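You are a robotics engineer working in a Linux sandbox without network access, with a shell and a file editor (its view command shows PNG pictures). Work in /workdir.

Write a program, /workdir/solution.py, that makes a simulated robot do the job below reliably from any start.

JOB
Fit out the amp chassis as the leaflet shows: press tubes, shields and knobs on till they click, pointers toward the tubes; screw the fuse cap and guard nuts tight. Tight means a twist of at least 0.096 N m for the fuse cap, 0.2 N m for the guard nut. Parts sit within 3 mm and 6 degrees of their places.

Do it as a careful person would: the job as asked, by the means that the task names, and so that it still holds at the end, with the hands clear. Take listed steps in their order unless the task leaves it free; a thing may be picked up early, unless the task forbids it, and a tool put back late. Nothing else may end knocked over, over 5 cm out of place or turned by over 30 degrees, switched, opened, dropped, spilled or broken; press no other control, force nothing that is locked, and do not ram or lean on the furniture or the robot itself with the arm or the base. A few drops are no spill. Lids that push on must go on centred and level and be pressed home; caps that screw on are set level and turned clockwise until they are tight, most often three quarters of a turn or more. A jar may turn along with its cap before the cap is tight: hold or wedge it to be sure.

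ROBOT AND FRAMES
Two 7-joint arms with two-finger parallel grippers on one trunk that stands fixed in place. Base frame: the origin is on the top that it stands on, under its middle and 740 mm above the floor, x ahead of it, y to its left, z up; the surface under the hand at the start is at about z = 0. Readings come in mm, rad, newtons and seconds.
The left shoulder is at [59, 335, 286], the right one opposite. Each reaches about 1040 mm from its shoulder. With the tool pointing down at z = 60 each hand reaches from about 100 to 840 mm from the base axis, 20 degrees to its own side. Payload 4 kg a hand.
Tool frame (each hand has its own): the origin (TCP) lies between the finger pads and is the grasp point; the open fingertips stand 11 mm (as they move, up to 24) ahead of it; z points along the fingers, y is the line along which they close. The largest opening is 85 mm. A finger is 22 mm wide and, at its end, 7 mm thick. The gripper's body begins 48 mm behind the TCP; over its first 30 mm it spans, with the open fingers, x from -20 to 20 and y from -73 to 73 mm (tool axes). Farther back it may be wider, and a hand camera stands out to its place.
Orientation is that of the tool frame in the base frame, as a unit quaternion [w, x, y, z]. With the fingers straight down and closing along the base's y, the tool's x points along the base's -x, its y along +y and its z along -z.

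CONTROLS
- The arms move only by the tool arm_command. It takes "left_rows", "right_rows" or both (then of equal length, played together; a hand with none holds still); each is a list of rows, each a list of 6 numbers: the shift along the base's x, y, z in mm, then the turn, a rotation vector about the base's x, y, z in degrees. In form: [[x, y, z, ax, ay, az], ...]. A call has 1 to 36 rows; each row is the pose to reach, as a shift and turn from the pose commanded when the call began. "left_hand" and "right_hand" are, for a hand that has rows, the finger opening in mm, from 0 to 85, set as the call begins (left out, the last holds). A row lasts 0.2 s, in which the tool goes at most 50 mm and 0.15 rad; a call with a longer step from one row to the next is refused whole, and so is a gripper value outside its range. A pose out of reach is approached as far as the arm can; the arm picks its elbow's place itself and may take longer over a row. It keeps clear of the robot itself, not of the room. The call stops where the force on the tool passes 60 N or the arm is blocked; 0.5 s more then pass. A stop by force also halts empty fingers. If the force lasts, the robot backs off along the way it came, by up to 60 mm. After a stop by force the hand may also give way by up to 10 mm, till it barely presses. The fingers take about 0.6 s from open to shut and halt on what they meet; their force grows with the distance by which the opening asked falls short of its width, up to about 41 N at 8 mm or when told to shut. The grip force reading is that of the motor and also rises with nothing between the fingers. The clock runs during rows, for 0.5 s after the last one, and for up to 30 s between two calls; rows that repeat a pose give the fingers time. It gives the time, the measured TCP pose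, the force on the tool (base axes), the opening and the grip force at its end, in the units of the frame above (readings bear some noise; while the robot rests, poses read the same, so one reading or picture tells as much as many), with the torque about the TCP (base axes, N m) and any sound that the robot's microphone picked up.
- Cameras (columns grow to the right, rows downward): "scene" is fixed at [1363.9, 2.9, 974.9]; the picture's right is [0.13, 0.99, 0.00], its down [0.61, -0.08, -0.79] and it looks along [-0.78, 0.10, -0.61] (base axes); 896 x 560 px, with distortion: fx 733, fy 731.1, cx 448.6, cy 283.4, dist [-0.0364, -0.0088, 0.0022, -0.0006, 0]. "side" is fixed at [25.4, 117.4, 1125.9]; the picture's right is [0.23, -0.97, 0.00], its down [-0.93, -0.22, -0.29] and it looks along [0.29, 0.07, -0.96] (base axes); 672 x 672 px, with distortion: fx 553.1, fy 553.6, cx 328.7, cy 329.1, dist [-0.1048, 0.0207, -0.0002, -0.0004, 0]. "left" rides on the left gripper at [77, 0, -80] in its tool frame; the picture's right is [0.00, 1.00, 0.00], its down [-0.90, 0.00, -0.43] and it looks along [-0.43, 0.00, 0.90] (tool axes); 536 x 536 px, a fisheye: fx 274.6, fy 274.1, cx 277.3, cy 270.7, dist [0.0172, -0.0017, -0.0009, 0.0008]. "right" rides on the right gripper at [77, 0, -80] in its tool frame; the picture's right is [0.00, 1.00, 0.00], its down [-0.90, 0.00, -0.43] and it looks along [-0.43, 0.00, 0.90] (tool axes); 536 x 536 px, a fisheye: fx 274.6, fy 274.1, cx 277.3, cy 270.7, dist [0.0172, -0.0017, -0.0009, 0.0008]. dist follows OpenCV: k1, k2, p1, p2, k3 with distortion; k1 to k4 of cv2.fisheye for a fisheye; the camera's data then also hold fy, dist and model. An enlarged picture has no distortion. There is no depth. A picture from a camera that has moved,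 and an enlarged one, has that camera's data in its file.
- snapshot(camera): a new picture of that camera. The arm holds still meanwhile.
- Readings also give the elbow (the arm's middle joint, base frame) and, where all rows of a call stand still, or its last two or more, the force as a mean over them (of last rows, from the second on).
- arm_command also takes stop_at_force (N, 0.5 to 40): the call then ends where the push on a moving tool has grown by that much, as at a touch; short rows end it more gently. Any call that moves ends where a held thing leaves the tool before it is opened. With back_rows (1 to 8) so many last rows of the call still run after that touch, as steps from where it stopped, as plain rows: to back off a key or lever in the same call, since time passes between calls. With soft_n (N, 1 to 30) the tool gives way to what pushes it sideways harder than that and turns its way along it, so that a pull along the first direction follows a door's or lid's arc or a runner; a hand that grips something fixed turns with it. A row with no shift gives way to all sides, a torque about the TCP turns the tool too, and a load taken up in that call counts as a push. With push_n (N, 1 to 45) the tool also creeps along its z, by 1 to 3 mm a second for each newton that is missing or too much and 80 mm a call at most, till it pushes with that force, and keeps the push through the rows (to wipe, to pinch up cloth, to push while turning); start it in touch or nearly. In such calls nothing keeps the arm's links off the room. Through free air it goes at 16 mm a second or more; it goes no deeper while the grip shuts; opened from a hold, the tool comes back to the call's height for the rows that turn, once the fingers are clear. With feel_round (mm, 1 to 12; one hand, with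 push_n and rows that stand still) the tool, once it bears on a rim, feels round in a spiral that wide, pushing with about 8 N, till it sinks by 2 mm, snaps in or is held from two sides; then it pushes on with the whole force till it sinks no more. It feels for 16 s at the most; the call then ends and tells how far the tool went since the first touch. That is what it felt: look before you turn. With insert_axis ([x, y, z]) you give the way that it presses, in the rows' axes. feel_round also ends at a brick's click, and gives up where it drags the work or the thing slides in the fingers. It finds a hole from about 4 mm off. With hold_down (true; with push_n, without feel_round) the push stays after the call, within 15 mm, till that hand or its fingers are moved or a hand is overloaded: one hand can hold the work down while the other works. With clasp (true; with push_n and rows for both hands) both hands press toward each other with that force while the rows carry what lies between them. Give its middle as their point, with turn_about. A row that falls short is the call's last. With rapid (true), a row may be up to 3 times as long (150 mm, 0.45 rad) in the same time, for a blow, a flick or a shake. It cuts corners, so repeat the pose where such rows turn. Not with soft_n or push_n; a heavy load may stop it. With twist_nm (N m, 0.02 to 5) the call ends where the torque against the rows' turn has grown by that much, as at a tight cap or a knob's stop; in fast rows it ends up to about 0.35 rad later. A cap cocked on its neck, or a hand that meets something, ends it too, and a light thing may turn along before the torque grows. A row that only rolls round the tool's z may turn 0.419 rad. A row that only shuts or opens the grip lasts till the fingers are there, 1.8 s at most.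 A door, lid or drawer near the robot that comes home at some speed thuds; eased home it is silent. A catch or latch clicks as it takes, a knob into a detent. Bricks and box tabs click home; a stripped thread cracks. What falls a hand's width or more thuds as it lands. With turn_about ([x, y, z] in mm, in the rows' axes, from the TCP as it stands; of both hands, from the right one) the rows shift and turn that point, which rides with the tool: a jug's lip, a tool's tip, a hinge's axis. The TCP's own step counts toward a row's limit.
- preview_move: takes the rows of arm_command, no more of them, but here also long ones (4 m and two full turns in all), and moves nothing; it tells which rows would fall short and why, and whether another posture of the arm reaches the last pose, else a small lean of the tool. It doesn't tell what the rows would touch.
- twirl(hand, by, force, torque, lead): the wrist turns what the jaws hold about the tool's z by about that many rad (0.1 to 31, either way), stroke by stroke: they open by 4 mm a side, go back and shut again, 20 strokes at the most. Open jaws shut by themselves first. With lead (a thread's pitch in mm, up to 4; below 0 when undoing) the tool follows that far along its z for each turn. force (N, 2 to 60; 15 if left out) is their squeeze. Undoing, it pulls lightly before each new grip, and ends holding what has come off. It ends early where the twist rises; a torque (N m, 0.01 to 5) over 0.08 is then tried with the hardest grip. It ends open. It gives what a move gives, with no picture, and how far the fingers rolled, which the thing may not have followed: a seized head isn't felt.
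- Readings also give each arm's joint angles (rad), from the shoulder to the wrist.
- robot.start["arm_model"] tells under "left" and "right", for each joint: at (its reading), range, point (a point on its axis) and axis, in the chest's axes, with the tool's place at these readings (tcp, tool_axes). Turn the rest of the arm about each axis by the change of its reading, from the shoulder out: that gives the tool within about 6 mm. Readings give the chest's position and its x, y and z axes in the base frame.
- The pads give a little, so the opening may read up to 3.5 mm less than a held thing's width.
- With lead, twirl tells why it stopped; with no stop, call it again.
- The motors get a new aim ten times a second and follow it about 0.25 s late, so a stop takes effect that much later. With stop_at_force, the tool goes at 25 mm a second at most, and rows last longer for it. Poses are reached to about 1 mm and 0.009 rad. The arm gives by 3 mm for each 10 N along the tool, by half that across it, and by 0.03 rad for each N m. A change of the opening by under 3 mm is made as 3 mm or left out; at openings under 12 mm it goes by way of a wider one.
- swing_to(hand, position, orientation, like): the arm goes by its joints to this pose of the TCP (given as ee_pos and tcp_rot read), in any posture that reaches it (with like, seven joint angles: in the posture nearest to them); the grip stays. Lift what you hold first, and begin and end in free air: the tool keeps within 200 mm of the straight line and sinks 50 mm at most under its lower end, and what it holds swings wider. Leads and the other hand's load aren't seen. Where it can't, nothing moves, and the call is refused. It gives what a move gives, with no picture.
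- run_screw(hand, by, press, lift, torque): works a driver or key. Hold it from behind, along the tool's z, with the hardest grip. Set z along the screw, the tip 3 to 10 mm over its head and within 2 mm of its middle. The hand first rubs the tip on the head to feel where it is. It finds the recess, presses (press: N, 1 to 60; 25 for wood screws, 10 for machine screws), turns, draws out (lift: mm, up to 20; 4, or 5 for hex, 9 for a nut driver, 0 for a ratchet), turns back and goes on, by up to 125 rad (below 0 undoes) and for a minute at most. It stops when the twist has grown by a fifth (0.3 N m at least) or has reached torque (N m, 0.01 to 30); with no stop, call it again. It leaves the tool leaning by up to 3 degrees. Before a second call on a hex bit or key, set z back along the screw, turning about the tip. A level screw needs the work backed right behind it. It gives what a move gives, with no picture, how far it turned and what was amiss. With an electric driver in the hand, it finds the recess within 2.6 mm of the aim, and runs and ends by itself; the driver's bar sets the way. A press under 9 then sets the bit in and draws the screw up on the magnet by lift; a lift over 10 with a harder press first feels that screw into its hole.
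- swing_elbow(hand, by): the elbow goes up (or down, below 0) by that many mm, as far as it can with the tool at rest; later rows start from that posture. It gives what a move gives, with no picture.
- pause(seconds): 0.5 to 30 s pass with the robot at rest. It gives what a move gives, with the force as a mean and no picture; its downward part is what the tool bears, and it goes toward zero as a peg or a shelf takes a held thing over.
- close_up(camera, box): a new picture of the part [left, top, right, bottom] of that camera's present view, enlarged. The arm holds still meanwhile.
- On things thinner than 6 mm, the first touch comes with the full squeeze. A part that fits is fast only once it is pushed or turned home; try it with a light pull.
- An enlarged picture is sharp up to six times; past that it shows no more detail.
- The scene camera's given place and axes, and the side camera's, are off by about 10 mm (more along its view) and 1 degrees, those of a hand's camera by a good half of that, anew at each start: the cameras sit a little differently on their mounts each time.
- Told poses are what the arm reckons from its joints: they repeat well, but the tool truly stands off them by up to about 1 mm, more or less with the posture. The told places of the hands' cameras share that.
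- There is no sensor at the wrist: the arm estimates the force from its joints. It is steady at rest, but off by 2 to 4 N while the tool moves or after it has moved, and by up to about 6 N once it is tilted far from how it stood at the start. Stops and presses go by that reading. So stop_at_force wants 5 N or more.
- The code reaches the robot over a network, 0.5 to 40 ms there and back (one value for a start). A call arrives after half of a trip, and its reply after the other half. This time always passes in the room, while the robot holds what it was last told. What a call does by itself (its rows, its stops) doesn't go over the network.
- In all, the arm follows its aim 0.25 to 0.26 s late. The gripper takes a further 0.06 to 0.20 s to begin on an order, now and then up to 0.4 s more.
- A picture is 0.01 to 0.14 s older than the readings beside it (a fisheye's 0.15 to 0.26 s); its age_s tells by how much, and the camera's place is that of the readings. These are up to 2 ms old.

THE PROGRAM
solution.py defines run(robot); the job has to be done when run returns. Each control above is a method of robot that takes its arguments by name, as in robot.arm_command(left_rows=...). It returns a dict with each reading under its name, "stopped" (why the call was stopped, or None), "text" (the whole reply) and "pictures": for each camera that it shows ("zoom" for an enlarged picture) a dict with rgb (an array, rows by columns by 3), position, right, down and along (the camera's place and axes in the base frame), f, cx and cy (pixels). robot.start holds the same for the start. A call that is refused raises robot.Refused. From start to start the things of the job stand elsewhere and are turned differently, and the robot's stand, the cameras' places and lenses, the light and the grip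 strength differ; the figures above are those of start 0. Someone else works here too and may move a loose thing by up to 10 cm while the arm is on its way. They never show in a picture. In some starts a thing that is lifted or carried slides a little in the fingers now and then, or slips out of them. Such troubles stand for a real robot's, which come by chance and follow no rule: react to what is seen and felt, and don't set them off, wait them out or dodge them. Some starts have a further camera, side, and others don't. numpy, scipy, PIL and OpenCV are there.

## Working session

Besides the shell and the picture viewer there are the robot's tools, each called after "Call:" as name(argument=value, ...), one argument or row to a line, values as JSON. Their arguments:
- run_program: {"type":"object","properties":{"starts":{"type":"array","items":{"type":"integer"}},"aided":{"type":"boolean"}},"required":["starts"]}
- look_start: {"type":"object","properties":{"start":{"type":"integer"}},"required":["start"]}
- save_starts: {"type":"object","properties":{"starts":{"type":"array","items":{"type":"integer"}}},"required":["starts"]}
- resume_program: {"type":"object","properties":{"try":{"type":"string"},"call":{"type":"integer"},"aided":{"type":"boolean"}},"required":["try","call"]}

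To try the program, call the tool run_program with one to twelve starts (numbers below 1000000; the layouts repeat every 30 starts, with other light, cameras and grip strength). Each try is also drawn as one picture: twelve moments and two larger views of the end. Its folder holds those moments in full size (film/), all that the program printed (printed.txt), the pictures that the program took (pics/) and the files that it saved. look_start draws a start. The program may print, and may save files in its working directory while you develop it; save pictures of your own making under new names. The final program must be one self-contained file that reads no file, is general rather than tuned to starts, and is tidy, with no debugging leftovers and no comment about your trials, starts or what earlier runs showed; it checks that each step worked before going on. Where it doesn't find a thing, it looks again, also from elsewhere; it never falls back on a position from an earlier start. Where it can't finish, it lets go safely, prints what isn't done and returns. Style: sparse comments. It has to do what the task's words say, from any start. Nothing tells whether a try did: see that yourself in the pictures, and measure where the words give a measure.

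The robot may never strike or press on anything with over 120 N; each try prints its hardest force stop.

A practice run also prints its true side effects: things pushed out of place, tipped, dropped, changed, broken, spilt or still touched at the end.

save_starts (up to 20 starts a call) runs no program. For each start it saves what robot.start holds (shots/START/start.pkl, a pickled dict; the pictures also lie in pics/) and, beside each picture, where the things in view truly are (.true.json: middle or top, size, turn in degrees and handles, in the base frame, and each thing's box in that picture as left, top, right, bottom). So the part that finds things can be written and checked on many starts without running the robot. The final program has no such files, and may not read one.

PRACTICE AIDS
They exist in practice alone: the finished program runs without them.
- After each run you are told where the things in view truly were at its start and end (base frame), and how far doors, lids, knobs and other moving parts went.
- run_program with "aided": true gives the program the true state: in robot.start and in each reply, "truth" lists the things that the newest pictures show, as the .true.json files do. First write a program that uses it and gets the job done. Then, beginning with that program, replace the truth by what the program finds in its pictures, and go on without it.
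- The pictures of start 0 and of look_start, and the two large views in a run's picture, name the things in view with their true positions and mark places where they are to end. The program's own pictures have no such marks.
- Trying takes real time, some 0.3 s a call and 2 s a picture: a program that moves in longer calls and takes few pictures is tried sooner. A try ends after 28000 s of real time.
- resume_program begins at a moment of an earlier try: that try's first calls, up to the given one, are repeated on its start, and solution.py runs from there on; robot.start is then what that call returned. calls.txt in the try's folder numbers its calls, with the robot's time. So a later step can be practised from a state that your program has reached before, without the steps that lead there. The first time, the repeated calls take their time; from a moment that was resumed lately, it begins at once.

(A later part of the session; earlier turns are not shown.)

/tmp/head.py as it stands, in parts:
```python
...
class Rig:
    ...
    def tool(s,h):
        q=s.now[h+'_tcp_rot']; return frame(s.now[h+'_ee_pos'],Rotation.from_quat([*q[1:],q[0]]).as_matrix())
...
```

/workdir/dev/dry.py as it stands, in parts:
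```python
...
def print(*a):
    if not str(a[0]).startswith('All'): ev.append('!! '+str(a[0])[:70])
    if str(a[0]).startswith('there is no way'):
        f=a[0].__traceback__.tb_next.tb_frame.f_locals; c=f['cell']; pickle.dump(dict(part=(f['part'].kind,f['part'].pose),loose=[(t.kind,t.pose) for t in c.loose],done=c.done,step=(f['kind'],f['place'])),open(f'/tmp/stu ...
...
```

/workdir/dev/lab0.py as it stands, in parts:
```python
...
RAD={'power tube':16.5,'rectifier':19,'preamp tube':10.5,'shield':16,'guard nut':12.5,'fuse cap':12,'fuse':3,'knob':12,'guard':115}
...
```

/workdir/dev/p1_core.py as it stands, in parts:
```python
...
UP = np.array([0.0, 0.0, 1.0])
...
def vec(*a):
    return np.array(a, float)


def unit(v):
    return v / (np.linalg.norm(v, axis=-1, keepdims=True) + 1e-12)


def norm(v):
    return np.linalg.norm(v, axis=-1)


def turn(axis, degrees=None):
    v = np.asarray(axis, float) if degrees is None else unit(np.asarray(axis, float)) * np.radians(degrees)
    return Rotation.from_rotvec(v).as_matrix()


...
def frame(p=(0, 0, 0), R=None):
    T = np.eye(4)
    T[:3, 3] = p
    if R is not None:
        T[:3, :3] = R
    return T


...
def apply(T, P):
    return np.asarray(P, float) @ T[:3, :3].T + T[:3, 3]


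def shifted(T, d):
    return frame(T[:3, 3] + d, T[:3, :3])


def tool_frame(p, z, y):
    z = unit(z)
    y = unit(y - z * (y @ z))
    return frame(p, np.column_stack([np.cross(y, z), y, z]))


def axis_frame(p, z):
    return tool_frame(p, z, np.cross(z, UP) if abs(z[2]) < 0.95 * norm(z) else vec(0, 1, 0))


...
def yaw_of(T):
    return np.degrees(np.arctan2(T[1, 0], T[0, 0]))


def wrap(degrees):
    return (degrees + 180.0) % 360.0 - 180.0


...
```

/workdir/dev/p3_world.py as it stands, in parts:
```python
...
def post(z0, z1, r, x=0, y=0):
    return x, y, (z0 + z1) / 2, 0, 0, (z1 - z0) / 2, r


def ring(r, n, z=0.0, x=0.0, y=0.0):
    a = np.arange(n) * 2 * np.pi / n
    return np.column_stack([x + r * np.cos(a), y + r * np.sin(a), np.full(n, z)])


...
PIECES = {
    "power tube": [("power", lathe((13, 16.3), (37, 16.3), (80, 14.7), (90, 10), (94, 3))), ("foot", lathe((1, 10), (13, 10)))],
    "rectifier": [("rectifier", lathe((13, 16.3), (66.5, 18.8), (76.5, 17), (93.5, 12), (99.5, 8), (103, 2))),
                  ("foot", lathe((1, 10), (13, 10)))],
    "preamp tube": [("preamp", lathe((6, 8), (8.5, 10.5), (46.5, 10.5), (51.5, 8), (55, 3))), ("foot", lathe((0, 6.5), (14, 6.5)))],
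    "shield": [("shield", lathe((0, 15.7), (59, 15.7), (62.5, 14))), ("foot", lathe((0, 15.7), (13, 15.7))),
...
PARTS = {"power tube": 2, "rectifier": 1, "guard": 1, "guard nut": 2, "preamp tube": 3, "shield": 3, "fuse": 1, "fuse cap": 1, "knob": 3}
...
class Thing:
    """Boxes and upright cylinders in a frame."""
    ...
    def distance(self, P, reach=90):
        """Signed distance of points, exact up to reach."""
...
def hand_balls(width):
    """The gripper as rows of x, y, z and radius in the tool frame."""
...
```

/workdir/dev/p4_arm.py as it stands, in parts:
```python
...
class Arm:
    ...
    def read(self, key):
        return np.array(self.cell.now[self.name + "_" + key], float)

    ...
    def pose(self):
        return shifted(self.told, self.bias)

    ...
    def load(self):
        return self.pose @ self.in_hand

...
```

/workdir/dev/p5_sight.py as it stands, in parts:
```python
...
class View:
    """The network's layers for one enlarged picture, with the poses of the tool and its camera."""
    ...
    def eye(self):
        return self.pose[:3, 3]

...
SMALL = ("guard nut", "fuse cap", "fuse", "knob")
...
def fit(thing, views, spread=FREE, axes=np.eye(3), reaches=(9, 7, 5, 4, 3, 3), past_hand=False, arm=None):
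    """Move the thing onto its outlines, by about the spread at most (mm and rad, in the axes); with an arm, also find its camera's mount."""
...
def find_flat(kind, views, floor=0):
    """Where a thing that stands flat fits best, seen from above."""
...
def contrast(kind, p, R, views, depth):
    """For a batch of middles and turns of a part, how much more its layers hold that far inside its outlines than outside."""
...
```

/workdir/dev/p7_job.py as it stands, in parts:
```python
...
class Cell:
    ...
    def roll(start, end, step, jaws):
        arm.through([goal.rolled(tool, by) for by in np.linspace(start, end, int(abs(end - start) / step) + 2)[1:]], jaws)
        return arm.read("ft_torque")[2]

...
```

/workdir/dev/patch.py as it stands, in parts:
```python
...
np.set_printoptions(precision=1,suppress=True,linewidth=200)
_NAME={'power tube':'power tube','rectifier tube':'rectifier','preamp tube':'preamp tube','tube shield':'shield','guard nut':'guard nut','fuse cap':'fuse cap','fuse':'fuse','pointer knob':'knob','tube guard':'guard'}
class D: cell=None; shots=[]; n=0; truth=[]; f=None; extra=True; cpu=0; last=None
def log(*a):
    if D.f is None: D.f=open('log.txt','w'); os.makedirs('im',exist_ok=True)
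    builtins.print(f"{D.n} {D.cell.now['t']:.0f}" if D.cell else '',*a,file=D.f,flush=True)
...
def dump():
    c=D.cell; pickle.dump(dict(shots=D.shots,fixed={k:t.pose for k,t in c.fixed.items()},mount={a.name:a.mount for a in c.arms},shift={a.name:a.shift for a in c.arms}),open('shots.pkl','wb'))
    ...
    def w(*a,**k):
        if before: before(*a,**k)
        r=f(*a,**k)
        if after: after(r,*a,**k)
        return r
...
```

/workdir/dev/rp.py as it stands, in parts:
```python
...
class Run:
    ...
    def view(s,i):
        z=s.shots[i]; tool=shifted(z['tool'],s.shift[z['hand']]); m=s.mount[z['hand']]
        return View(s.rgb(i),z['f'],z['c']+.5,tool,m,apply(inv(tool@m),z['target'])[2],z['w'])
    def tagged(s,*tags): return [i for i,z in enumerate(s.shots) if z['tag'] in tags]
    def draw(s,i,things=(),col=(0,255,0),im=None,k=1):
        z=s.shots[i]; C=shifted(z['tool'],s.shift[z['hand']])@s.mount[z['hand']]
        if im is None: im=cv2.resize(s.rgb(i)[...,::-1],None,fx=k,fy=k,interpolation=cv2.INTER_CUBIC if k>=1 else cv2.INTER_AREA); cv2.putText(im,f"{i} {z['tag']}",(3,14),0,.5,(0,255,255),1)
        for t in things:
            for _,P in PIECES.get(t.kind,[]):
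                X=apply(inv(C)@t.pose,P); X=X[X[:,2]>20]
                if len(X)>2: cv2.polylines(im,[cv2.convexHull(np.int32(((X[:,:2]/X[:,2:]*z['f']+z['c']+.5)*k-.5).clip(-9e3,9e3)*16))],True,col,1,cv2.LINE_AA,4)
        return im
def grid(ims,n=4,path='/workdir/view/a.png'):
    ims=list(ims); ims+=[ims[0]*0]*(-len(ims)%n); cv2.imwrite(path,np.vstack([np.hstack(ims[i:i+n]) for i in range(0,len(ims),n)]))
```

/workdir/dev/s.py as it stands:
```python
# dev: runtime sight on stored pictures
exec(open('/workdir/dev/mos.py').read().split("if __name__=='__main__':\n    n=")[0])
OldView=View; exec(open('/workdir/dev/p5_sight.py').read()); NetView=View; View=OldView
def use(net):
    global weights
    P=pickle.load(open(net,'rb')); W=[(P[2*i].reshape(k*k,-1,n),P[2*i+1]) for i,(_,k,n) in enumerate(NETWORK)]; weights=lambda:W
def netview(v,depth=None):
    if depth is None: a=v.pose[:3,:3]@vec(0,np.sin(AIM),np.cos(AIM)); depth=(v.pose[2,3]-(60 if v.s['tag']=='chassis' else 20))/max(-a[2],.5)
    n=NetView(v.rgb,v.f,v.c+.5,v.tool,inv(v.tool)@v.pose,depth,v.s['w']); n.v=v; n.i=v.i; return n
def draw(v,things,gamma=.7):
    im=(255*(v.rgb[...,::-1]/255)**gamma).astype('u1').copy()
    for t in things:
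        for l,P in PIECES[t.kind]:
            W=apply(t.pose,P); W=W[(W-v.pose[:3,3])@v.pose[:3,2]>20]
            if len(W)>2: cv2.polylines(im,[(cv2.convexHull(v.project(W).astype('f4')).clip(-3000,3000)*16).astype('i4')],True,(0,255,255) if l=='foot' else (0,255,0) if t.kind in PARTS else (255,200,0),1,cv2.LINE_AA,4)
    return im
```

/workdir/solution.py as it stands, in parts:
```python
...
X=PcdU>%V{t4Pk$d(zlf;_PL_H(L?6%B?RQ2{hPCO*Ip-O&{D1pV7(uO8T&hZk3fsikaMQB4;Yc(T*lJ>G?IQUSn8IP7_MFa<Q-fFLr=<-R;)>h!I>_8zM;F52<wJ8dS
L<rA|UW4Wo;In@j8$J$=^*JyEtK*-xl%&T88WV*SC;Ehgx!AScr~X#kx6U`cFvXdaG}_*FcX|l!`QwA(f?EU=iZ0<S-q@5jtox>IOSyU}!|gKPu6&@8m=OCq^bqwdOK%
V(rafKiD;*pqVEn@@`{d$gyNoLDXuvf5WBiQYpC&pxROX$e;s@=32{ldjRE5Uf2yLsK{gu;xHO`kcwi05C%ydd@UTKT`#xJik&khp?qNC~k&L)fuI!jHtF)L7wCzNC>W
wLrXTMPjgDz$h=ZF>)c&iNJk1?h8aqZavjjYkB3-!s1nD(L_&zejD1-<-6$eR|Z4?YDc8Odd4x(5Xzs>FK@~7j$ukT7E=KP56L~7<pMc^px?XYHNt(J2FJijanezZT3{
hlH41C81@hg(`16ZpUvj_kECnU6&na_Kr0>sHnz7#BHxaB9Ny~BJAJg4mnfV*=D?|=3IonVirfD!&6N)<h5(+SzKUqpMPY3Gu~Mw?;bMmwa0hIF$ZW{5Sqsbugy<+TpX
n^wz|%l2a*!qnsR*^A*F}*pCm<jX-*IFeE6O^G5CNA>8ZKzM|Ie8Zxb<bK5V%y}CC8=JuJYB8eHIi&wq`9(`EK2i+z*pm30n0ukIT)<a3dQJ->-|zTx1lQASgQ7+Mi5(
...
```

View /workdir/runs/020_start208/film.png

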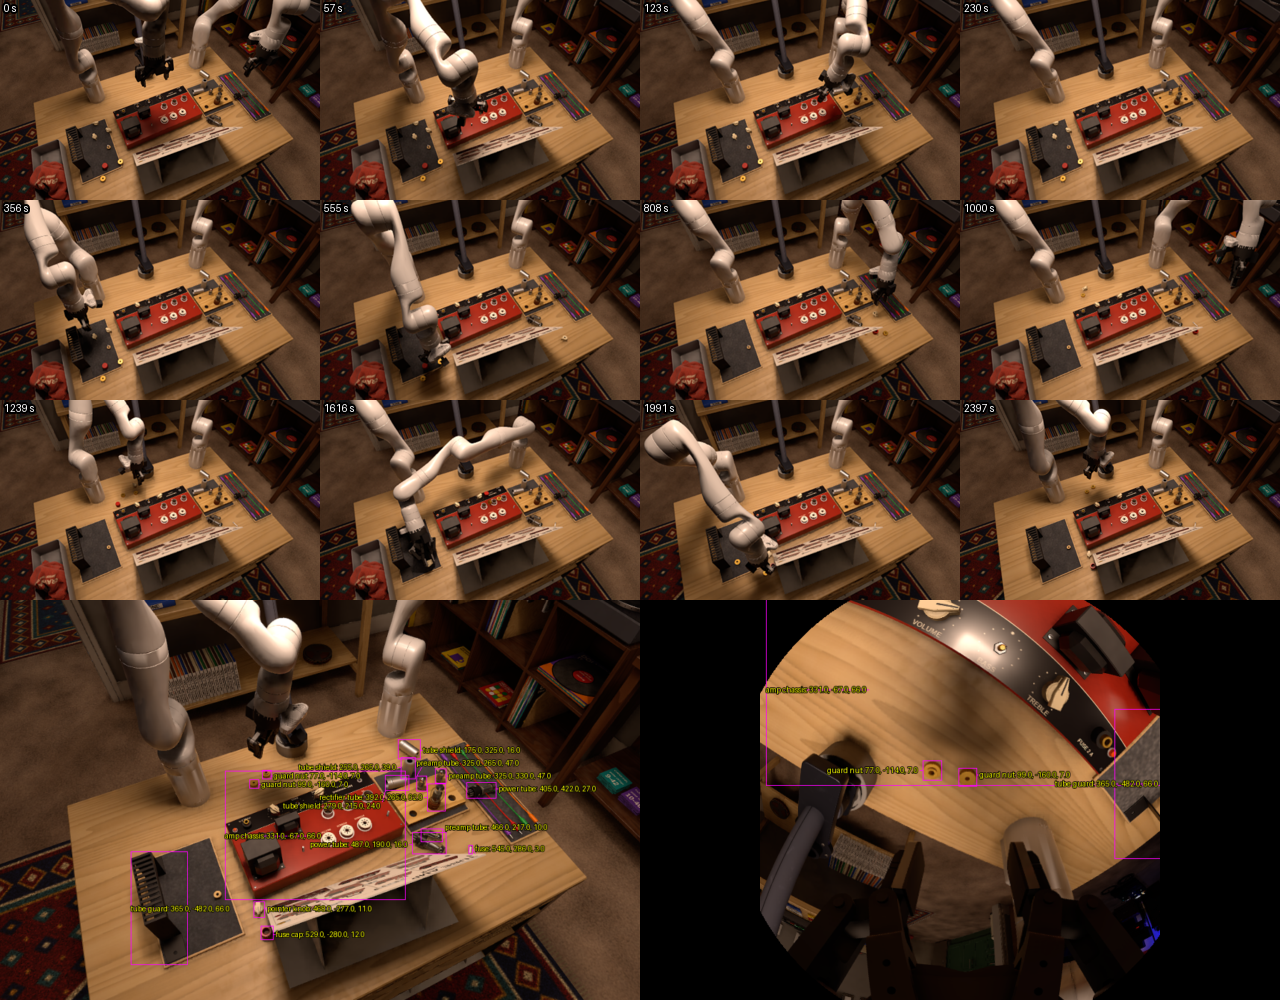

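```bash
cd /workdir
python3 - <<'EOF'
exec(open('/workdir/dev/rp.py').read())
ims=[]
for s in (208,210,205):
    R=Run(f'020_start{s}'); I=[i for i in R.tagged('sweep','<listcomp>') if R.shots[i]['hand']=='right'][2:7:2][:3]+[i for i in R.tagged('sweep') if R.shots[i]['hand']=='right'][5:6]
    for i in I:
        v=R.view(i); im=R.draw(i,[],k=.6); n=len(im); o=np.dstack([cv2.resize(expit(v.layers[l]),(n,n)) for l in('felt','leaflet','bin')])
        ims.append(np.vstack([im,(im*.4+o*150).astype('u1')]))
grid(ims[:8],4)
EOF
```

```text
(no output)
```

View /workdir/view/a.png

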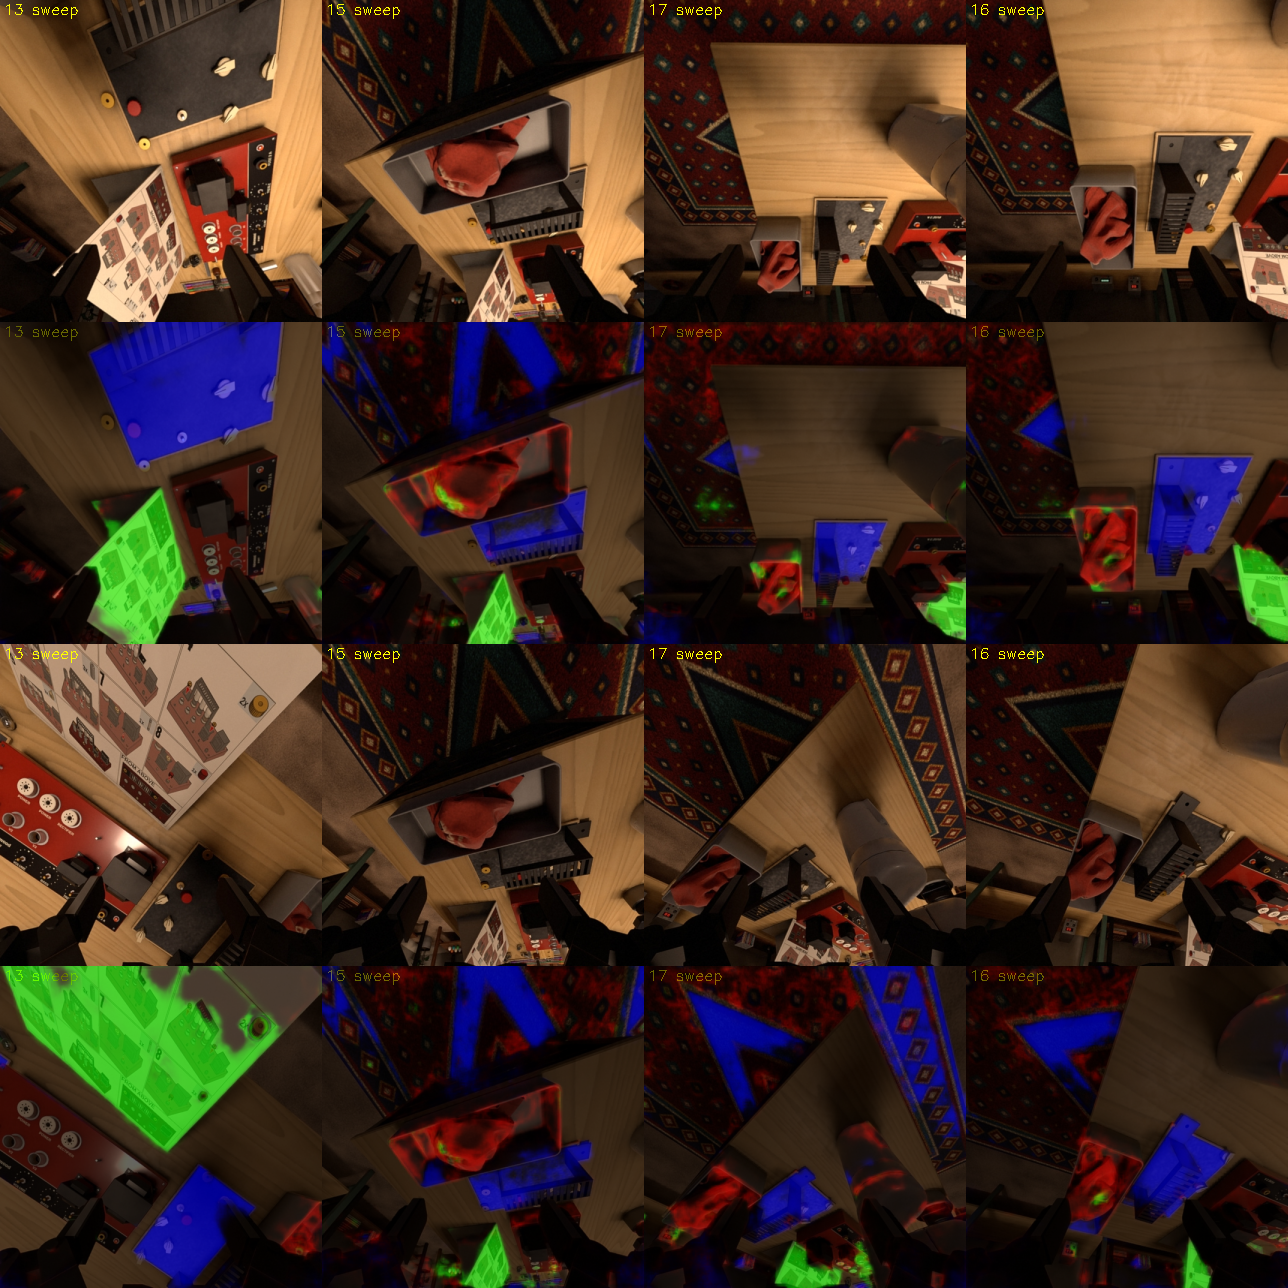

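```bash
cd /workdir; for k in knob 'guard nut' 'fuse cap' 'fuse \['; do echo "$k:" $(grep -h "X lies $k" runs/020_*/log.txt | cut -d' ' -f3- | sort -u | sed 's/.*\] //' | awk '{print $1}' | sort -n | uniq -c | awk '{printf "%s:%s ",$2,$1}'); done; python3 - <<'EOF'
exec(open('/workdir/dev/rp.py').read())
SC=pickle.load(open('/workdir/dev/scenes.pkl','rb')); RUNS=sorted(SC,key=lambda d:int(d.split('start')[1])%30)
print(SC[RUNS[3]][0].keys(),SC[RUNS[3]][10].keys()); o=collections.defaultdict(list)
for d in RUNS:
    for t in SC[d]:
        if t['kind'] in PARTS and t['pose'] is not None and t.get('tilt',0)>15 and 'yaw' in t:
            a=t['pose'][:3,2]; o[t['kind']].append((round(t['tilt']),round(wrap(np.degrees(np.arctan2(a[1],a[0]))-t['yaw'])))+((round(wrap(yaw_of(t['pose'])-t['yaw'])),) if t['kind']=='knob' else ()))
for k,v in o.items(): print(k,v[:22])
R=Run('020_start210'); print(R.shots[50]['truth'][-1], [len(z['truth']) for z in R.shots])
print([ (d[-13:],len(Run(d.split('/')[-1]).shots)) for d in sorted(glob.glob('/workdir/runs/01[5-9]*')) if os.path.exists(d+'/shots.pkl')])
EOF
head -c 3500 dev/relab.py; du -sh runs; df -h /workdir | tail -1
```

```text
knob: 0:9 1:1 23:1 25:1 26:1 30:1 77:2 81:3 90:8 119:1 125:9 180:3
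guard nut: 0:42 13:1 15:2 38:1 68:1 71:1 90:2 119:1 180:20
fuse cap: 0:5 65:1 81:1 89:2 90:15 180:6
fuse \[: 0:1 90:21 115:1
dict_keys(['kind', 'pose']) dict_keys(['kind', 'pose', 'c', 'tilt', 'yaw', 'span'])
power tube [(93, -82), (93, -92), (93, -73), (90, 90), (86, -93), (93, -88), (90, -75), (102, 64), (93, -90), (93, -84), (93, 82), (93, -91), (93, -94), (93, -84), (93, -95), (25, 102), (94, 88), (94, -85), (93, 97), (94, 87), (93, -68), (93, 101)]
preamp tube [(91, -90), (107, 60), (89, -94), (91, -90), (89, -86), (91, -90), (91, -90), (89, -90), (89, -90), (91, -90), (91, 90), (91, 90), (90, -90), (91, 90), (114, 49), (89, -90), (89, 90), (91, -93), (91, -90), (90, 90), (90, -95), (90, -86)]
shield [(90, 0), (90, -1), (90, -93), (90, -1), (90, 1), (90, -90), (90, -90), (90, -90), (90, 90), (90, 90), (90, -90), (90, 0), (90, -1), (90, -90), (90, 90), (90, 90), (90, -94), (90, -86), (90, -1), (90, -2), (90, 90), (90, 90)]
guard nut [(53, 56), (44, -122), (36, -33), (90, -90), (34, 99), (41, -85), (38, 105)]
fuse cap [(90, -90), (89, -90), (89, 90), (90, -90), (26, -16), (90, 90), (90, -90), (90, 90), (90, 90)]
rectifier [(90, 90), (96, 77), (89, -90), (68, -77), (89, 90), (88, -89), (90, 90), (90, 90), (87, -90), (87, 71), (89, -90), (89, 90), (97, -87), (98, -92), (88, 90)]
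knob [(24, 119, 85)]
{'name': 'pointer knob', 'centre': [232.0, -202.0, 19.0], 'size': [23.0, 32.0, 21.0], 'yaw': -73.0, 'tilt': 0, 'foot_top_z': [8.0, 29.0]} [16, 16, 16, 16, 16, 16, 16, 16, 16, 16, 16, 16, 16, 16, 16, 16, 16, 16, 16, 16, 16, 16, 16, 16, 16, 16, 16, 16, 16, 16, 16, 16, 16, 16, 16, 16, 16, 16, 16, 16, 16, 16, 16, 16, 16, 16, 16, 16, 16, 16, 16, 16, 16, 16, 16, 16, 16, 16, 16, 16, 16, 16, 16, 16, 16, 16, 16, 16, 16, 16, 16, 16, 16, 16, 16, 16, 16, 16, 16, 16, 16, 16, 16, 16, 16, 16, 16, 16, 16, 16, 16, 16, 16, 16, 16, 16, 16, 16, 16, 16, 16, 16, 16, 16, 16, 16, 16, 16, 16, 16, 16, 16, 16, 16, 16, 16, 16, 16, 16, 16, 16, 16, 16, 16, 16, 16, 16, 16, 16, 16, 16, 16, 16, 16, 16, 16, 16, 16, 16, 16, 16, 16, 16, 16, 16, 16, 16, 16, 16]
[('ns/015_start1', 113), ('ns/015_start2', 39), ('ns/015_start4', 43), ('ns/015_start5', 39), ('ns/017_start1', 156), ('s/017_start10', 453), ('ns/017_start2', 195), ('ns/017_start3', 142), ('ns/017_start4', 189), ('ns/017_start5', 694), ('ns/017_start6', 628), ('ns/017_start7', 522), ('ns/017_start8', 184), ('ns/017_start9', 478), ('ns/018_start1', 195), ('ns/018_start7', 194), ('ns/018_start9', 501), ('ns/019_start1', 51), ('ns/019_start7', 51), ('ns/019_start9', 51)]
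# orientation of tilted parts from picture gradients
exec(open('/workdir/dev/s.py').read()); SC=pickle.load(open('/workdir/dev/scenes_old.pkl','rb'))
def grad(v):
    if not hasattr(v,'g'):
        v.rgb=cv2.imread(v.path)[...,::-1].copy(); g=cv2.GaussianBlur(np.log(v.rgb.astype('f4')+12),(0,0),1.2); v.g=[cv2.Sobel(g,-1,1,0)/8,cv2.Sobel(g,-1,0,1)/8]
    return v.g
def escore(k,T,G):
    out=[]
    for v in G:
        g=grad(v); pcs=[P for l,P in PIECES[k][:1]]
        up=(v.pose[:3,3]-T[:3,3])@T[:3,2]
        if k=='guard nut': pcs+=[lathe((13,12.5)),lathe((13,3))] if up>13 else [PIECES[k][1][1]]
        if k=='fuse cap' and up>23: pcs+=[lathe((23,12))]
        if k=='knob': pcs+=[PIECES[k][1][1]]
        s=0
        for P in pcs:
            h=cv2.convexHull(v.project(apply(T,P)).astype('f4'))[:,0]; e=np.roll(h,-1,0)-h; L=norm(e); c=np.cumsum(L); t=np.linspace(0,c[-1],60,endpoint=False); i=np.searchsorted(c,t,'right').clip(0,len(h)-1)
            at=h[i]+e[i]*(1-(c[i]-t)/L[i])[:,None]; n=unit(e[i])[:,::-1]*(1,-1); q=at.astype('f4')[None]
            a=np.dstack([cv2.remap(g[j],q,None,cv2.INTER_LINEAR) for j in (0,1)])[0]
            s+=np.sqrt(norm(a[:,:3]*n[:,:1]+a[:,3:]*n[:,1:])).mean()*c[-1]*norm(T[:3,3]-v.pose[:3,3])/v.f
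        out.append(s)
    return np.mean(out)
def tile(v,things,c,h,n=150):
    grad(v); uv=v.project(c); z=n/2/(h*v.f/((c-v.pose[:3,3])@v.pose[:3,2])); M=np.array([[z,0,n/2-z*uv[0]],[0,z,n/2-z*uv[1]]]); im=cv2.warpAffine(draw(v,[]),M,(n,n),flags=cv2.INTER_CUBIC)
    for k,T in things:
        for l,P in PIECES[k]: cv2.polylines(im,[(cv2.convexHull((v.project(apply(T,P))*z+M[:,2]).astype('f4'))*16).astype('i4')],True,(0,255,255) if l=='foot' else (255,0,255) if l=='top' else (0,255,0),1,cv2.LINE_AA,4)
    return im
def pose_of(t,az):
    k=t['kind']; a=direction(az,t['tilt']); T=axis_frame(t['c'],a)
    if k=='knob':
        m=direction(t['yaw']+90,90); x=unit(np.cross(a,m)); x*=np.sign(x@direction(t['yaw'],90)); T=tool_frame(t['c'],a,-x)
    return T@frame((-3*(k=='knob'),0,-LEN[k]/2))
def grid(ims,n):
    ims=ims+[ims[0]*0]*(-len(ims)%n); return np.vstack([np.hstack(ims[i:i+n]) for i in range(0,len(ims),n)])
if __name__=='__main__':
    ims=[]; AZ={}
    for n,d in enumerate(RUNS):
        V=views(d,load=False)
        for j,t in enumerate(SC[d]):
            if t['pose'] is None:
                G=good(V,t,5); azs=np.arange(0,360,4); sc=[escore(t['kind'],pose_of(t,a),G) for a in azs]; az=azs[np.argmax(sc)]; AZ[n,j]=az
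                im=np.hstack([tile(v,[(t['kind'],pose_of(t,az))],t['c'],LEN[t['kind']]/2+14) for v in G[:2]]); cv2.putText(im,f"{n},{j} t{t['tilt']:.0f} az{az} y{t['yaw']:.0f}",(2,12),0,.42,(255,255,255),1); ims.append(im)
    pickle.dump(AZ,open('/workdir/dev/az.pkl','wb')); cv2.imwrite('/workdir/view/a.png',grid(ims,5)); print(len(ims))
4.9G	runs
/dev/vda        252G  6.9G   75G   9% /
```

```bash
cd /workdir; python3 - <<'EOF'
exec(open('/workdir/dev/rp.py').read())
SC=pickle.load(open('/workdir/dev/scenes.pkl','rb')); RUNS=sorted(SC,key=lambda d:int(d.split('start')[1])%30)
for d in sorted(glob.glob('/workdir/runs/01[5-9]*')+glob.glob('/workdir/runs/020*')):
    if not os.path.exists(d+'/shots.pkl'): continue
    R=Run(d.split('/')[-1]); n=int(d.split('start')[1])%30; o=''
    for t in SC[RUNS[n]]:
        if t['kind'] in R.fixed: T=R.fixed[t['kind']]; o+=f" {t['kind'][:4]} {norm(T[:2,3]-t['pose'][:2,3]):.0f}/{(yaw_of(T)-yaw_of(t['pose'])+90)%180-90:.0f}"
    print(d[14:],n,o,'empty',sum(len(z['truth'])!=16 for z in R.shots),len({tuple(t['name'] for t in z['truth']) for z in R.shots if z['truth']}))
EOF
sed -n 1,40p dev/mos.py | cut -c1-260
```

```text
015_start1 1  chas 1/0 part 2/0 tube 2/0 cabl 3/0 bin 3/0 leaf 2/-0 empty 0 1
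015_start2 2  chas 1/-0 part 1/-0 tube 1/-0 cabl 1/-0 empty 0 1
015_start4 4  chas 1/0 part 1/0 tube 1/0 cabl 1/0 bin 5/0 leaf 3/-0 empty 0 1
015_start5 5  chas 1/0 part 1/-0 tube 2/-0 cabl 3/-0 empty 0 1
017_start1 1  chas 0/-0 part 1/-0 tube 2/0 cabl 3/0 bin 3/0 leaf 1/-0 empty 0 1
017_start10 10  chas 1/-0 part 0/0 tube 2/0 cabl 3/0 bin 2/0 leaf 1/0 empty 0 1
017_start2 2  chas 1/-0 part 1/-0 tube 1/0 cabl 2/-0 bin 403/15 leaf 1/-0 empty 0 1
017_start3 3  chas 1/0 part 1/-0 tube 1/0 cabl 2/0 bin 1384/10 leaf 1/-0 empty 0 1
017_start4 4  chas 1/0 part 0/-0 tube 0/0 cabl 1/0 bin 4/0 leaf 2/-0 empty 0 1
017_start5 5  chas 1/0 part 1/-0 tube 2/-0 cabl 3/-0 bin 3/1 leaf 1/-0 empty 0 1
017_start6 6  chas 2/0 part 783/-88 tube 2/-0 cabl 1/0 bin 1424/30 leaf 1/-0 empty 0 1
017_start7 7  chas 1/-0 part 2/-0 tube 1/0 cabl 1/-0 bin 1/1 leaf 2/-0 empty 0 1
017_start8 8  chas 1/-0 part 1/-0 tube 1/0 cabl 2/-0 bin 1/-0 leaf 2/0 empty 0 1
017_start9 9  chas 1/-0 part 1/-0 tube 1/0 cabl 2/-0 bin 1/0 leaf 2/0 empty 0 1
018_start1 1  chas 0/0 part 1/-0 tube 1/0 cabl 2/0 bin 3/0 leaf 0/-0 empty 0 1
018_start7 7  chas 1/-0 part 1/-0 tube 1/0 cabl 2/0 bin 1/1 leaf 1/0 empty 0 1
018_start9 9  chas 1/-0 part 1/-0 tube 1/0 cabl 1/-0 bin 2/0 leaf 1/0 empty 0 1
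019_start1 1  chas 0/0 part 1/0 tube 1/0 cabl 2/0 bin 4/0 leaf 1/-0 empty 0 1
019_start7 7  chas 1/-0 part 1/-0 tube 1/0 cabl 1/-0 bin 2/0 leaf 1/0 empty 0 1
019_start9 9  chas 1/0 part 1/0 tube 1/0 cabl 1/-0 bin 1/0 leaf 1/0 empty 0 1
020_start200 20  chas 1/-0 part 2/0 tube 2/-0 cabl 2/-0 bin 1402/66 leaf 1/-0 empty 0 1
020_start202 22  chas 1/0 part 1/0 tube 1/0 cabl 2/0 bin 2/-0 leaf 1/-0 empty 0 1
020_start204 24  chas 1/-0 part 2/-0 tube 1/-0 cabl 1/0 bin 391/-60 leaf 2/-0 empty 0 1
020_start205 25  chas 1/0 part 758/-83 tube 1/-0 cabl 0/-0 bin 2/0 leaf 1/0 empty 0 1
020_start207 27  chas 1/-0 part 1/-0 tube 2/-0 cabl 2/-0 bin 5/-0 leaf 1/-0 empty 0 1
020_start208 28  chas 0/0 part 0/0 tube 1/0 cabl 1/0 bin 379/-52 leaf 2/0 empty 0 1
020_start210 0  chas 0/0 part 1/0 tube 1/0 cabl 2/0 bin 342/40 leaf 1/0 empty 0 1
020_start213 3  chas 2/-0 part 2/-0 tube 2/-0 cabl 3/-0 bin 1385/10 leaf 3/-0 empty 0 1
020_start215 5  chas 1/0 part 1/0 tube 2/0 cabl 3/0 bin 4/1 leaf 2/0 empty 0 1
020_start218 8  chas 1/0 part 1/-0 tube 1/0 cabl 3/0 bin 2/0 leaf 2/0 empty 0 1
exec(open('/workdir/dev/lab0.py').read().split("if __name__")[0])
def hand_mask(v):
    B=hand_balls(round(min(v.s['w'],85))); P=apply(v.tool,B[:,:3]); z=(P-v.pose[:3,3])@v.pose[:3,2]; k=(z>25)&(B[:,0]<40); m=np.ones((536,536),'u1')
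    for (x,y),r in zip(v.project(P[k]),(B[k,3]+5)*v.f/z[k]+6):
        if abs(x)<2000 and abs(y)<2000: cv2.circle(m,(int(x),int(y)),int(r),0,-1)
    return np.minimum.accumulate(m,0)
def mosaic(V,T,xr,yr,s=1,maxang=40):
    a=np.arange(xr[0],xr[1],1/s); b=np.arange(yr[0],yr[1],1/s); P=T[:3,3]+a[None,:,None]*T[:3,0]+b[:,None,None]*T[:3,1]
    acc=np.zeros(P.shape,'f4'); W=np.zeros(P.shape[:2],'f4')+1e-12
    for v in V:
        uv=v.project(P); r=P-v.pose[:3,3]; w=v.inside(uv,2)*(r@v.pose[:3,2]>30)*pixels(hand_mask(v),uv)*np.exp(-(angle(r,-T[:3,2])/14)**2*.5)*(v.f/norm(r))**3
        acc+=pixels(v.rgb,uv)*w[...,None]; W+=w
    return (255*(acc/W[...,None]/255)**.7).astype('u1')[...,::-1].copy()
if __name__=='__main__':
    n=int(sys.argv[1]); d=RUNS[n]; V=views(d); CH=pickle.load(open(d+'/cal.pkl','rb'))['CH']; print(CH[:2,3],yaw_of(CH))
    T=frame((0,0,8),np.array([[0,1,0],[1,0,0],[0,0,1.]])); yr=(0,740); xr=(CH[1,3]-700,CH[1,3]+700)
    cv2.imwrite('/workdir/view/a.png',gridded(mosaic(V,T,xr,yr,1.3),xr,yr,1.3,20,5))
```

```bash
cd /workdir; cat > dev/lab.py <<'EOF'
# labels for aided runs: lab.py RUN... -> runs/RUN/labels.pkl
exec(open('/workdir/dev/rp.py').read())
SC=pickle.load(open('/workdir/dev/scenes.pkl','rb')); RUNS=sorted(SC,key=lambda d:int(d.split('start')[1])%30)
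NAME={'power tube':'power tube','rectifier tube':'rectifier','preamp tube':'preamp tube','tube shield':'shield','guard nut':'guard nut','fuse cap':'fuse cap','fuse':'fuse','pointer knob':'knob','tube guard':'guard'}
LEN={k:Thing(k,np.eye(4)).high[2] for k in PARTS}; RAD={k:Thing(k,np.eye(4)).high[1] for k in PARTS}; RAD['knob']=16
def centre(k,T): return apply(T,(3*(k=='knob'),0,LEN[k]/2))
def direction(az,tl): return turn(UP,az)@turn((0,1,0),tl)@UP
def at(k,c,R): return frame(c,R)@frame((-3*(k=='knob'),0,-LEN[k]/2))
class LV:
    def __init__(s,R,i):
        z=R.shots[i]; s.R,s.i,s.s,s.f,s.c=R,i,z,z['f'],z['c']; s.tool=shifted(z['tool'],R.shift[z['hand']]); s.mount=R.mount[z['hand']]; s.pose=s.tool@s.mount; s.eye=s.pose[:3,3]; s.path=f'{R.dir}/im/{i}.jpg'
    rgb=property(lambda s:_img(s.path))
    def depth(s,P): return (P-s.eye)@s.pose[:3,2]
    def project(s,P): X=(P-s.eye)@s.pose[:3,:3]; return X[...,:2]/np.maximum(X[...,2:],1e-3)*s.f+s.c
    def inside(s,uv,m): return ((uv>m)&(uv<535-m)).all(-1)
    @functools.cached_property
    def top(s):
        B=hand_balls(round(min(s.s['w'],85))); P=apply(s.tool,B[:,:3]); z=s.depth(P); k=(z>25)&(B[:,0]<40); m=np.ones((536,536),'u1')
        for (x,y),r in zip(s.project(P[k]),(B[k,3]+5)*s.f/z[k]+6):
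            if abs(x)<2000 and abs(y)<2000: cv2.circle(m,(int(x),int(y)),int(r),0,-1)
        return np.minimum.accumulate(m,0).sum(0)
    def sees(s,P,block):
        uv=s.project(P); ok=s.inside(uv,0)&(s.depth(P)>20)&(uv[:,1]<s.top[np.clip(uv[:,0],0,535).astype(int)])
        if ok.any():
            L=P[:,None]+unit(s.eye-P)[:,None]*np.minimum(np.linspace(8,330,50)[:,None],norm(s.eye-P)[:,None,None])
            for b in block: ok&=b.distance(L,1).min(1)>0
        return ok
    def crop(s,c,k):
        d=s.depth(c); h=int(min(268,(LEN[k]/2+(22 if k in SMALL else 35)+100*(k=='guard'))*s.f/d)); u,v=np.clip(s.project(c),h,536-h).astype(int)
        return View(np.ascontiguousarray(s.rgb[v-h:v+h,u-h:u+h]),s.f,s.c+.5-(u-h,v-h),s.tool,s.mount,d,s.s['w'],.47 if k in SMALL and d/s.f<.75 else .85)
    def tile(s,things,c,h,n=150):
        uv=s.project(c); z=n/2/(h*s.f/s.depth(c)); M=np.array([[z,0,n/2-z*uv[0]],[0,z,n/2-z*uv[1]]]); im=cv2.warpAffine((255*(s.rgb[...,::-1]/255)**.75).astype('u1'),M,(n,n),flags=cv2.INTER_CUBIC)
        for k,T in things:
            for l,P in PIECES[k]: cv2.polylines(im,[(cv2.convexHull((s.project(apply(T,P))*z+M[:,2]).astype('f4'))*16).astype('i4')],True,(0,255,255) if l=='foot' else (255,0,255) if l=='top' else (0,255,0),1,cv2.LINE_AA,4)
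        return im
@functools.lru_cache(80)
def _img(p): return cv2.imread(p)[...,::-1].copy()
@functools.lru_cache(8)
def _grad(p): g=cv2.GaussianBlur(np.log(_img(p).astype('f4')+12),(0,0),1.2); return [cv2.Sobel(g,-1,1,0)/8,cv2.Sobel(g,-1,0,1)/8]
def escore(k,T,G):
    out=[]
    for v in G:
        g=_grad(v.path); s=w=0
        for l,P in PIECES[k][:1+(k in('knob','guard nut'))]:
            h=cv2.convexHull(v.project(apply(T,P)).astype('f4'))[:,0]; e=np.roll(h,-1,0)-h; L=norm(e); c=np.cumsum(L); t=np.linspace(0,c[-1],60,endpoint=False); i=np.searchsorted(c,t,'right').clip(0,len(h)-1)
            p=h[i]+e[i]*(1-(c[i]-t)/L[i])[:,None]; n=unit(e[i])[:,::-1]*(1,-1); a=np.dstack([cv2.remap(g[j],p.astype('f4')[None],None,cv2.INTER_LINEAR) for j in (0,1)])[0]
            s+=np.sqrt(norm(a[:,:3]*n[:,:1]+a[:,3:]*n[:,1:])).mean()*c[-1]; w+=c[-1]
        out.append(s/w)
    return np.mean(out)
def turns(k,t):
    if k=='guard': return [turn(UP,t['yaw']+90)] if t['tilt']<3 else []
    if t['tilt']<1.5 or t['tilt']>178.5: return [turn(UP,t['yaw']+(90 if t['tilt']<90 else -90))@turn((1,0,0),180*(t['tilt']>90))]
    out=[]
    for az in range(0,360,5):
        a=direction(az,t['tilt'])
        if k!='knob': out.append(axis_frame(a,a)[:3,:3]); continue
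        x=np.cross(a,direction(t['yaw']+90,90))
        if norm(x)>.1: x=unit(x); out.append(tool_frame(a,a,-x*np.sign(x@direction(t['yaw'],90)))[:3,:3])
    if k=='knob' and abs(t['tilt']-90)<8: out+=[axis_frame(UP,direction(az,t['tilt']))[:3,:3]@turn(UP,s) for az in range(0,360,15) for s in range(0,360,15)]
    return out
def setting(R):
    S0=SC[RUNS[int(R.dir.split('start')[1])%30]]; off=R.fixed['chassis'][:3,3]-S0[0]['pose'][:3,3]; F=[]
    for t in S0:
        if t['kind'] not in PARTS:
            T=R.fixed.get(t['kind']); F.append(dict(kind=t['kind'],pose=T if T is not None and norm(T[:2,3]-t['pose'][:2,3])<8 and t['kind'] in('chassis','leaflet') else shifted(t['pose'],off*(1,1,0))))
    block=[Thing(t['kind'],t['pose']) for t in F if t['kind'] in('chassis','leaflet')]+[Thing('trunk',np.eye(4))]+[Thing('c',frame((59,y,0)),[post(0,330,46)]) for y in(-335,335)]
    return S0,F,block
def best_views(V,t,block,n=6):
    k=t['kind']; P=t['c']+np.vstack([ring(RAD[k]*.6 if k!='guard' else 20,4,4),UP*5]); o=[]
    for v in sorted((v for v in V[slice(*t['span'])] if not v.s['held']),key=lambda v:abs(v.depth(t['c']))/v.f):
        if v.depth(t['c'])>60 and v.depth(t['c'])/v.f<1.5 and v.inside(v.project(t['c']),25) and all(norm(v.eye-w.eye)>30 for w in o) and v.sees(P,block).mean()>.7: o.append(v)
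        if len(o)==n: break
    return o
def label(name):
    R=Run(name); S0,F,block=setting(R); V=[LV(R,i) for i in range(len(R.shots))]; out=[]; CH=R.fixed['chassis']
    for j,t0 in enumerate(R.shots[0]['truth']):
        if not (k:=NAME.get(t0['name'])): continue
        tr=[z['truth'][j] if len(z['truth'])==16 else None for z in R.shots]; a=0
        for b in range(1,len(tr)+1):
            if b==len(tr) or not tr[b] or not tr[a] or norm(np.subtract(tr[b]['centre'],tr[a]['centre']))>1.5 or abs(tr[b]['tilt']-tr[a]['tilt'])>2 or (k in('knob','guard') or tr[a]['tilt']>2 and abs(tr[a]['tilt']-90)>8) and abs(wrap(tr[b]['yaw']-tr[a]['yaw']))>3:
                if tr[a]: out.append(dict(kind=k,j=j,span=(a,b),c=np.mean([t['centre'] for t in tr[a:b]],0),tilt=tr[a]['tilt'],yaw=tr[a]['yaw']))
                a=b
    last={}; res=[]
    for t in out:
        k=t['kind']; t.update(pose=None,s=0,views=[],how='none')
        if t['c'][2]<-20: continue
        G=best_views(V,t,block); t['views']=[v.i for v in G]; Rs=np.array(turns(k,t)); ref=last.get(t['j'])
        if t['span'][0]==0: ref=min((u for u in S0 if u['kind']==k and u['pose'] is not None and not u.get('est') and u['span'][0]==0),key=lambda u:norm(u['c']-t['c']),default=None)
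        if not len(Rs): continue
        C=t['C']=[v.crop(t['c'],k) for v in G]
        if len(Rs)==1: r,t['how']=Rs[0],'exact'
        elif ref and ref['pose'] is not None and norm(ref['c']-t['c'])<6 and abs(ref['tilt']-t['tilt'])<4 and (k!='knob' or abs(wrap(ref['yaw']-t['yaw']))<8):
            r=Rs[np.argmin(norm(Rs-ref['pose'][:3,:3]).sum(1) if k=='knob' else norm(Rs[:,:,2]-ref['pose'][:3,2]))]; t['how']='ref'
        elif len(G)>=2:
            P=np.array([Thing(k,at(k,t['c'],r)).middle for r in Rs]); sc=contrast(k,P,Rs,C,2.5)/len(C)
            if k in SMALL:
                top=np.argsort(-sc)[:150]; e=np.array([escore(k,at(k,t['c'],r),G[:4]) for r in Rs[top]]); r=Rs[top[np.argmax(sc[top]+(e-e.mean())/e.mean()*3)]]
            else: r=Rs[sc.argmax()]
            t['how']='search'
        else: continue
        t['pose']=at(k,t['c'],r); last[t['j']]=t
        if len(C)>=2:
            p=fit(Thing(k,t['pose']),C,vec(2,2,2,1e-4,1e-4,.03 if k not in('knob','guard') else .003),reaches=(5,4,3,3)); t['s']=p.sureness
            if p.sureness>.4 and len(C)>2: res.append(centre(k,p.pose)-t['c'])
    off=np.median(res,0) if len(res)>3 else np.zeros(3); off[2]=np.clip(off[2],-.5,.5)
    for t in out:
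        k=t['kind']; C=t.pop('C',[]); t['c0']=t['c']; t['c']=t['c']+off
        if t['pose'] is not None:
            t['pose']=shifted(t['pose'],off)
            if len(C)>=2 and t['s']>.3: p=fit(Thing(k,t['pose']),C,vec(.08,.08,.05,1e-4,1e-4,.02 if k not in('knob','guard') else .002),reaches=(4,3,3)); t['pose'],t['s']=p.pose,p.sureness
    pickle.dump(out,open(R.dir+'/labels.pkl','wb')); print(name,len(V),'off',off,np.std(res,0),collections.Counter(t['how'] for t in out),flush=True)
if __name__=='__main__':
    for a in sys.argv[1:]: label(a)
EOF
time python3 dev/lab.py 020_start210 017_start4
```

```text
020_start210 149 off [ 0.2 -0.2  0.3] [0.7 0.3 0.9] Counter({'exact': 17, 'search': 9, 'ref': 8})
017_start4 189 off [0.9 0.2 0.2] [0.5 0.4 0.7] Counter({'exact': 43, 'ref': 7, 'search': 2})
real	0m10.691s
user	0m9.994s
sys	0m0.403s
```

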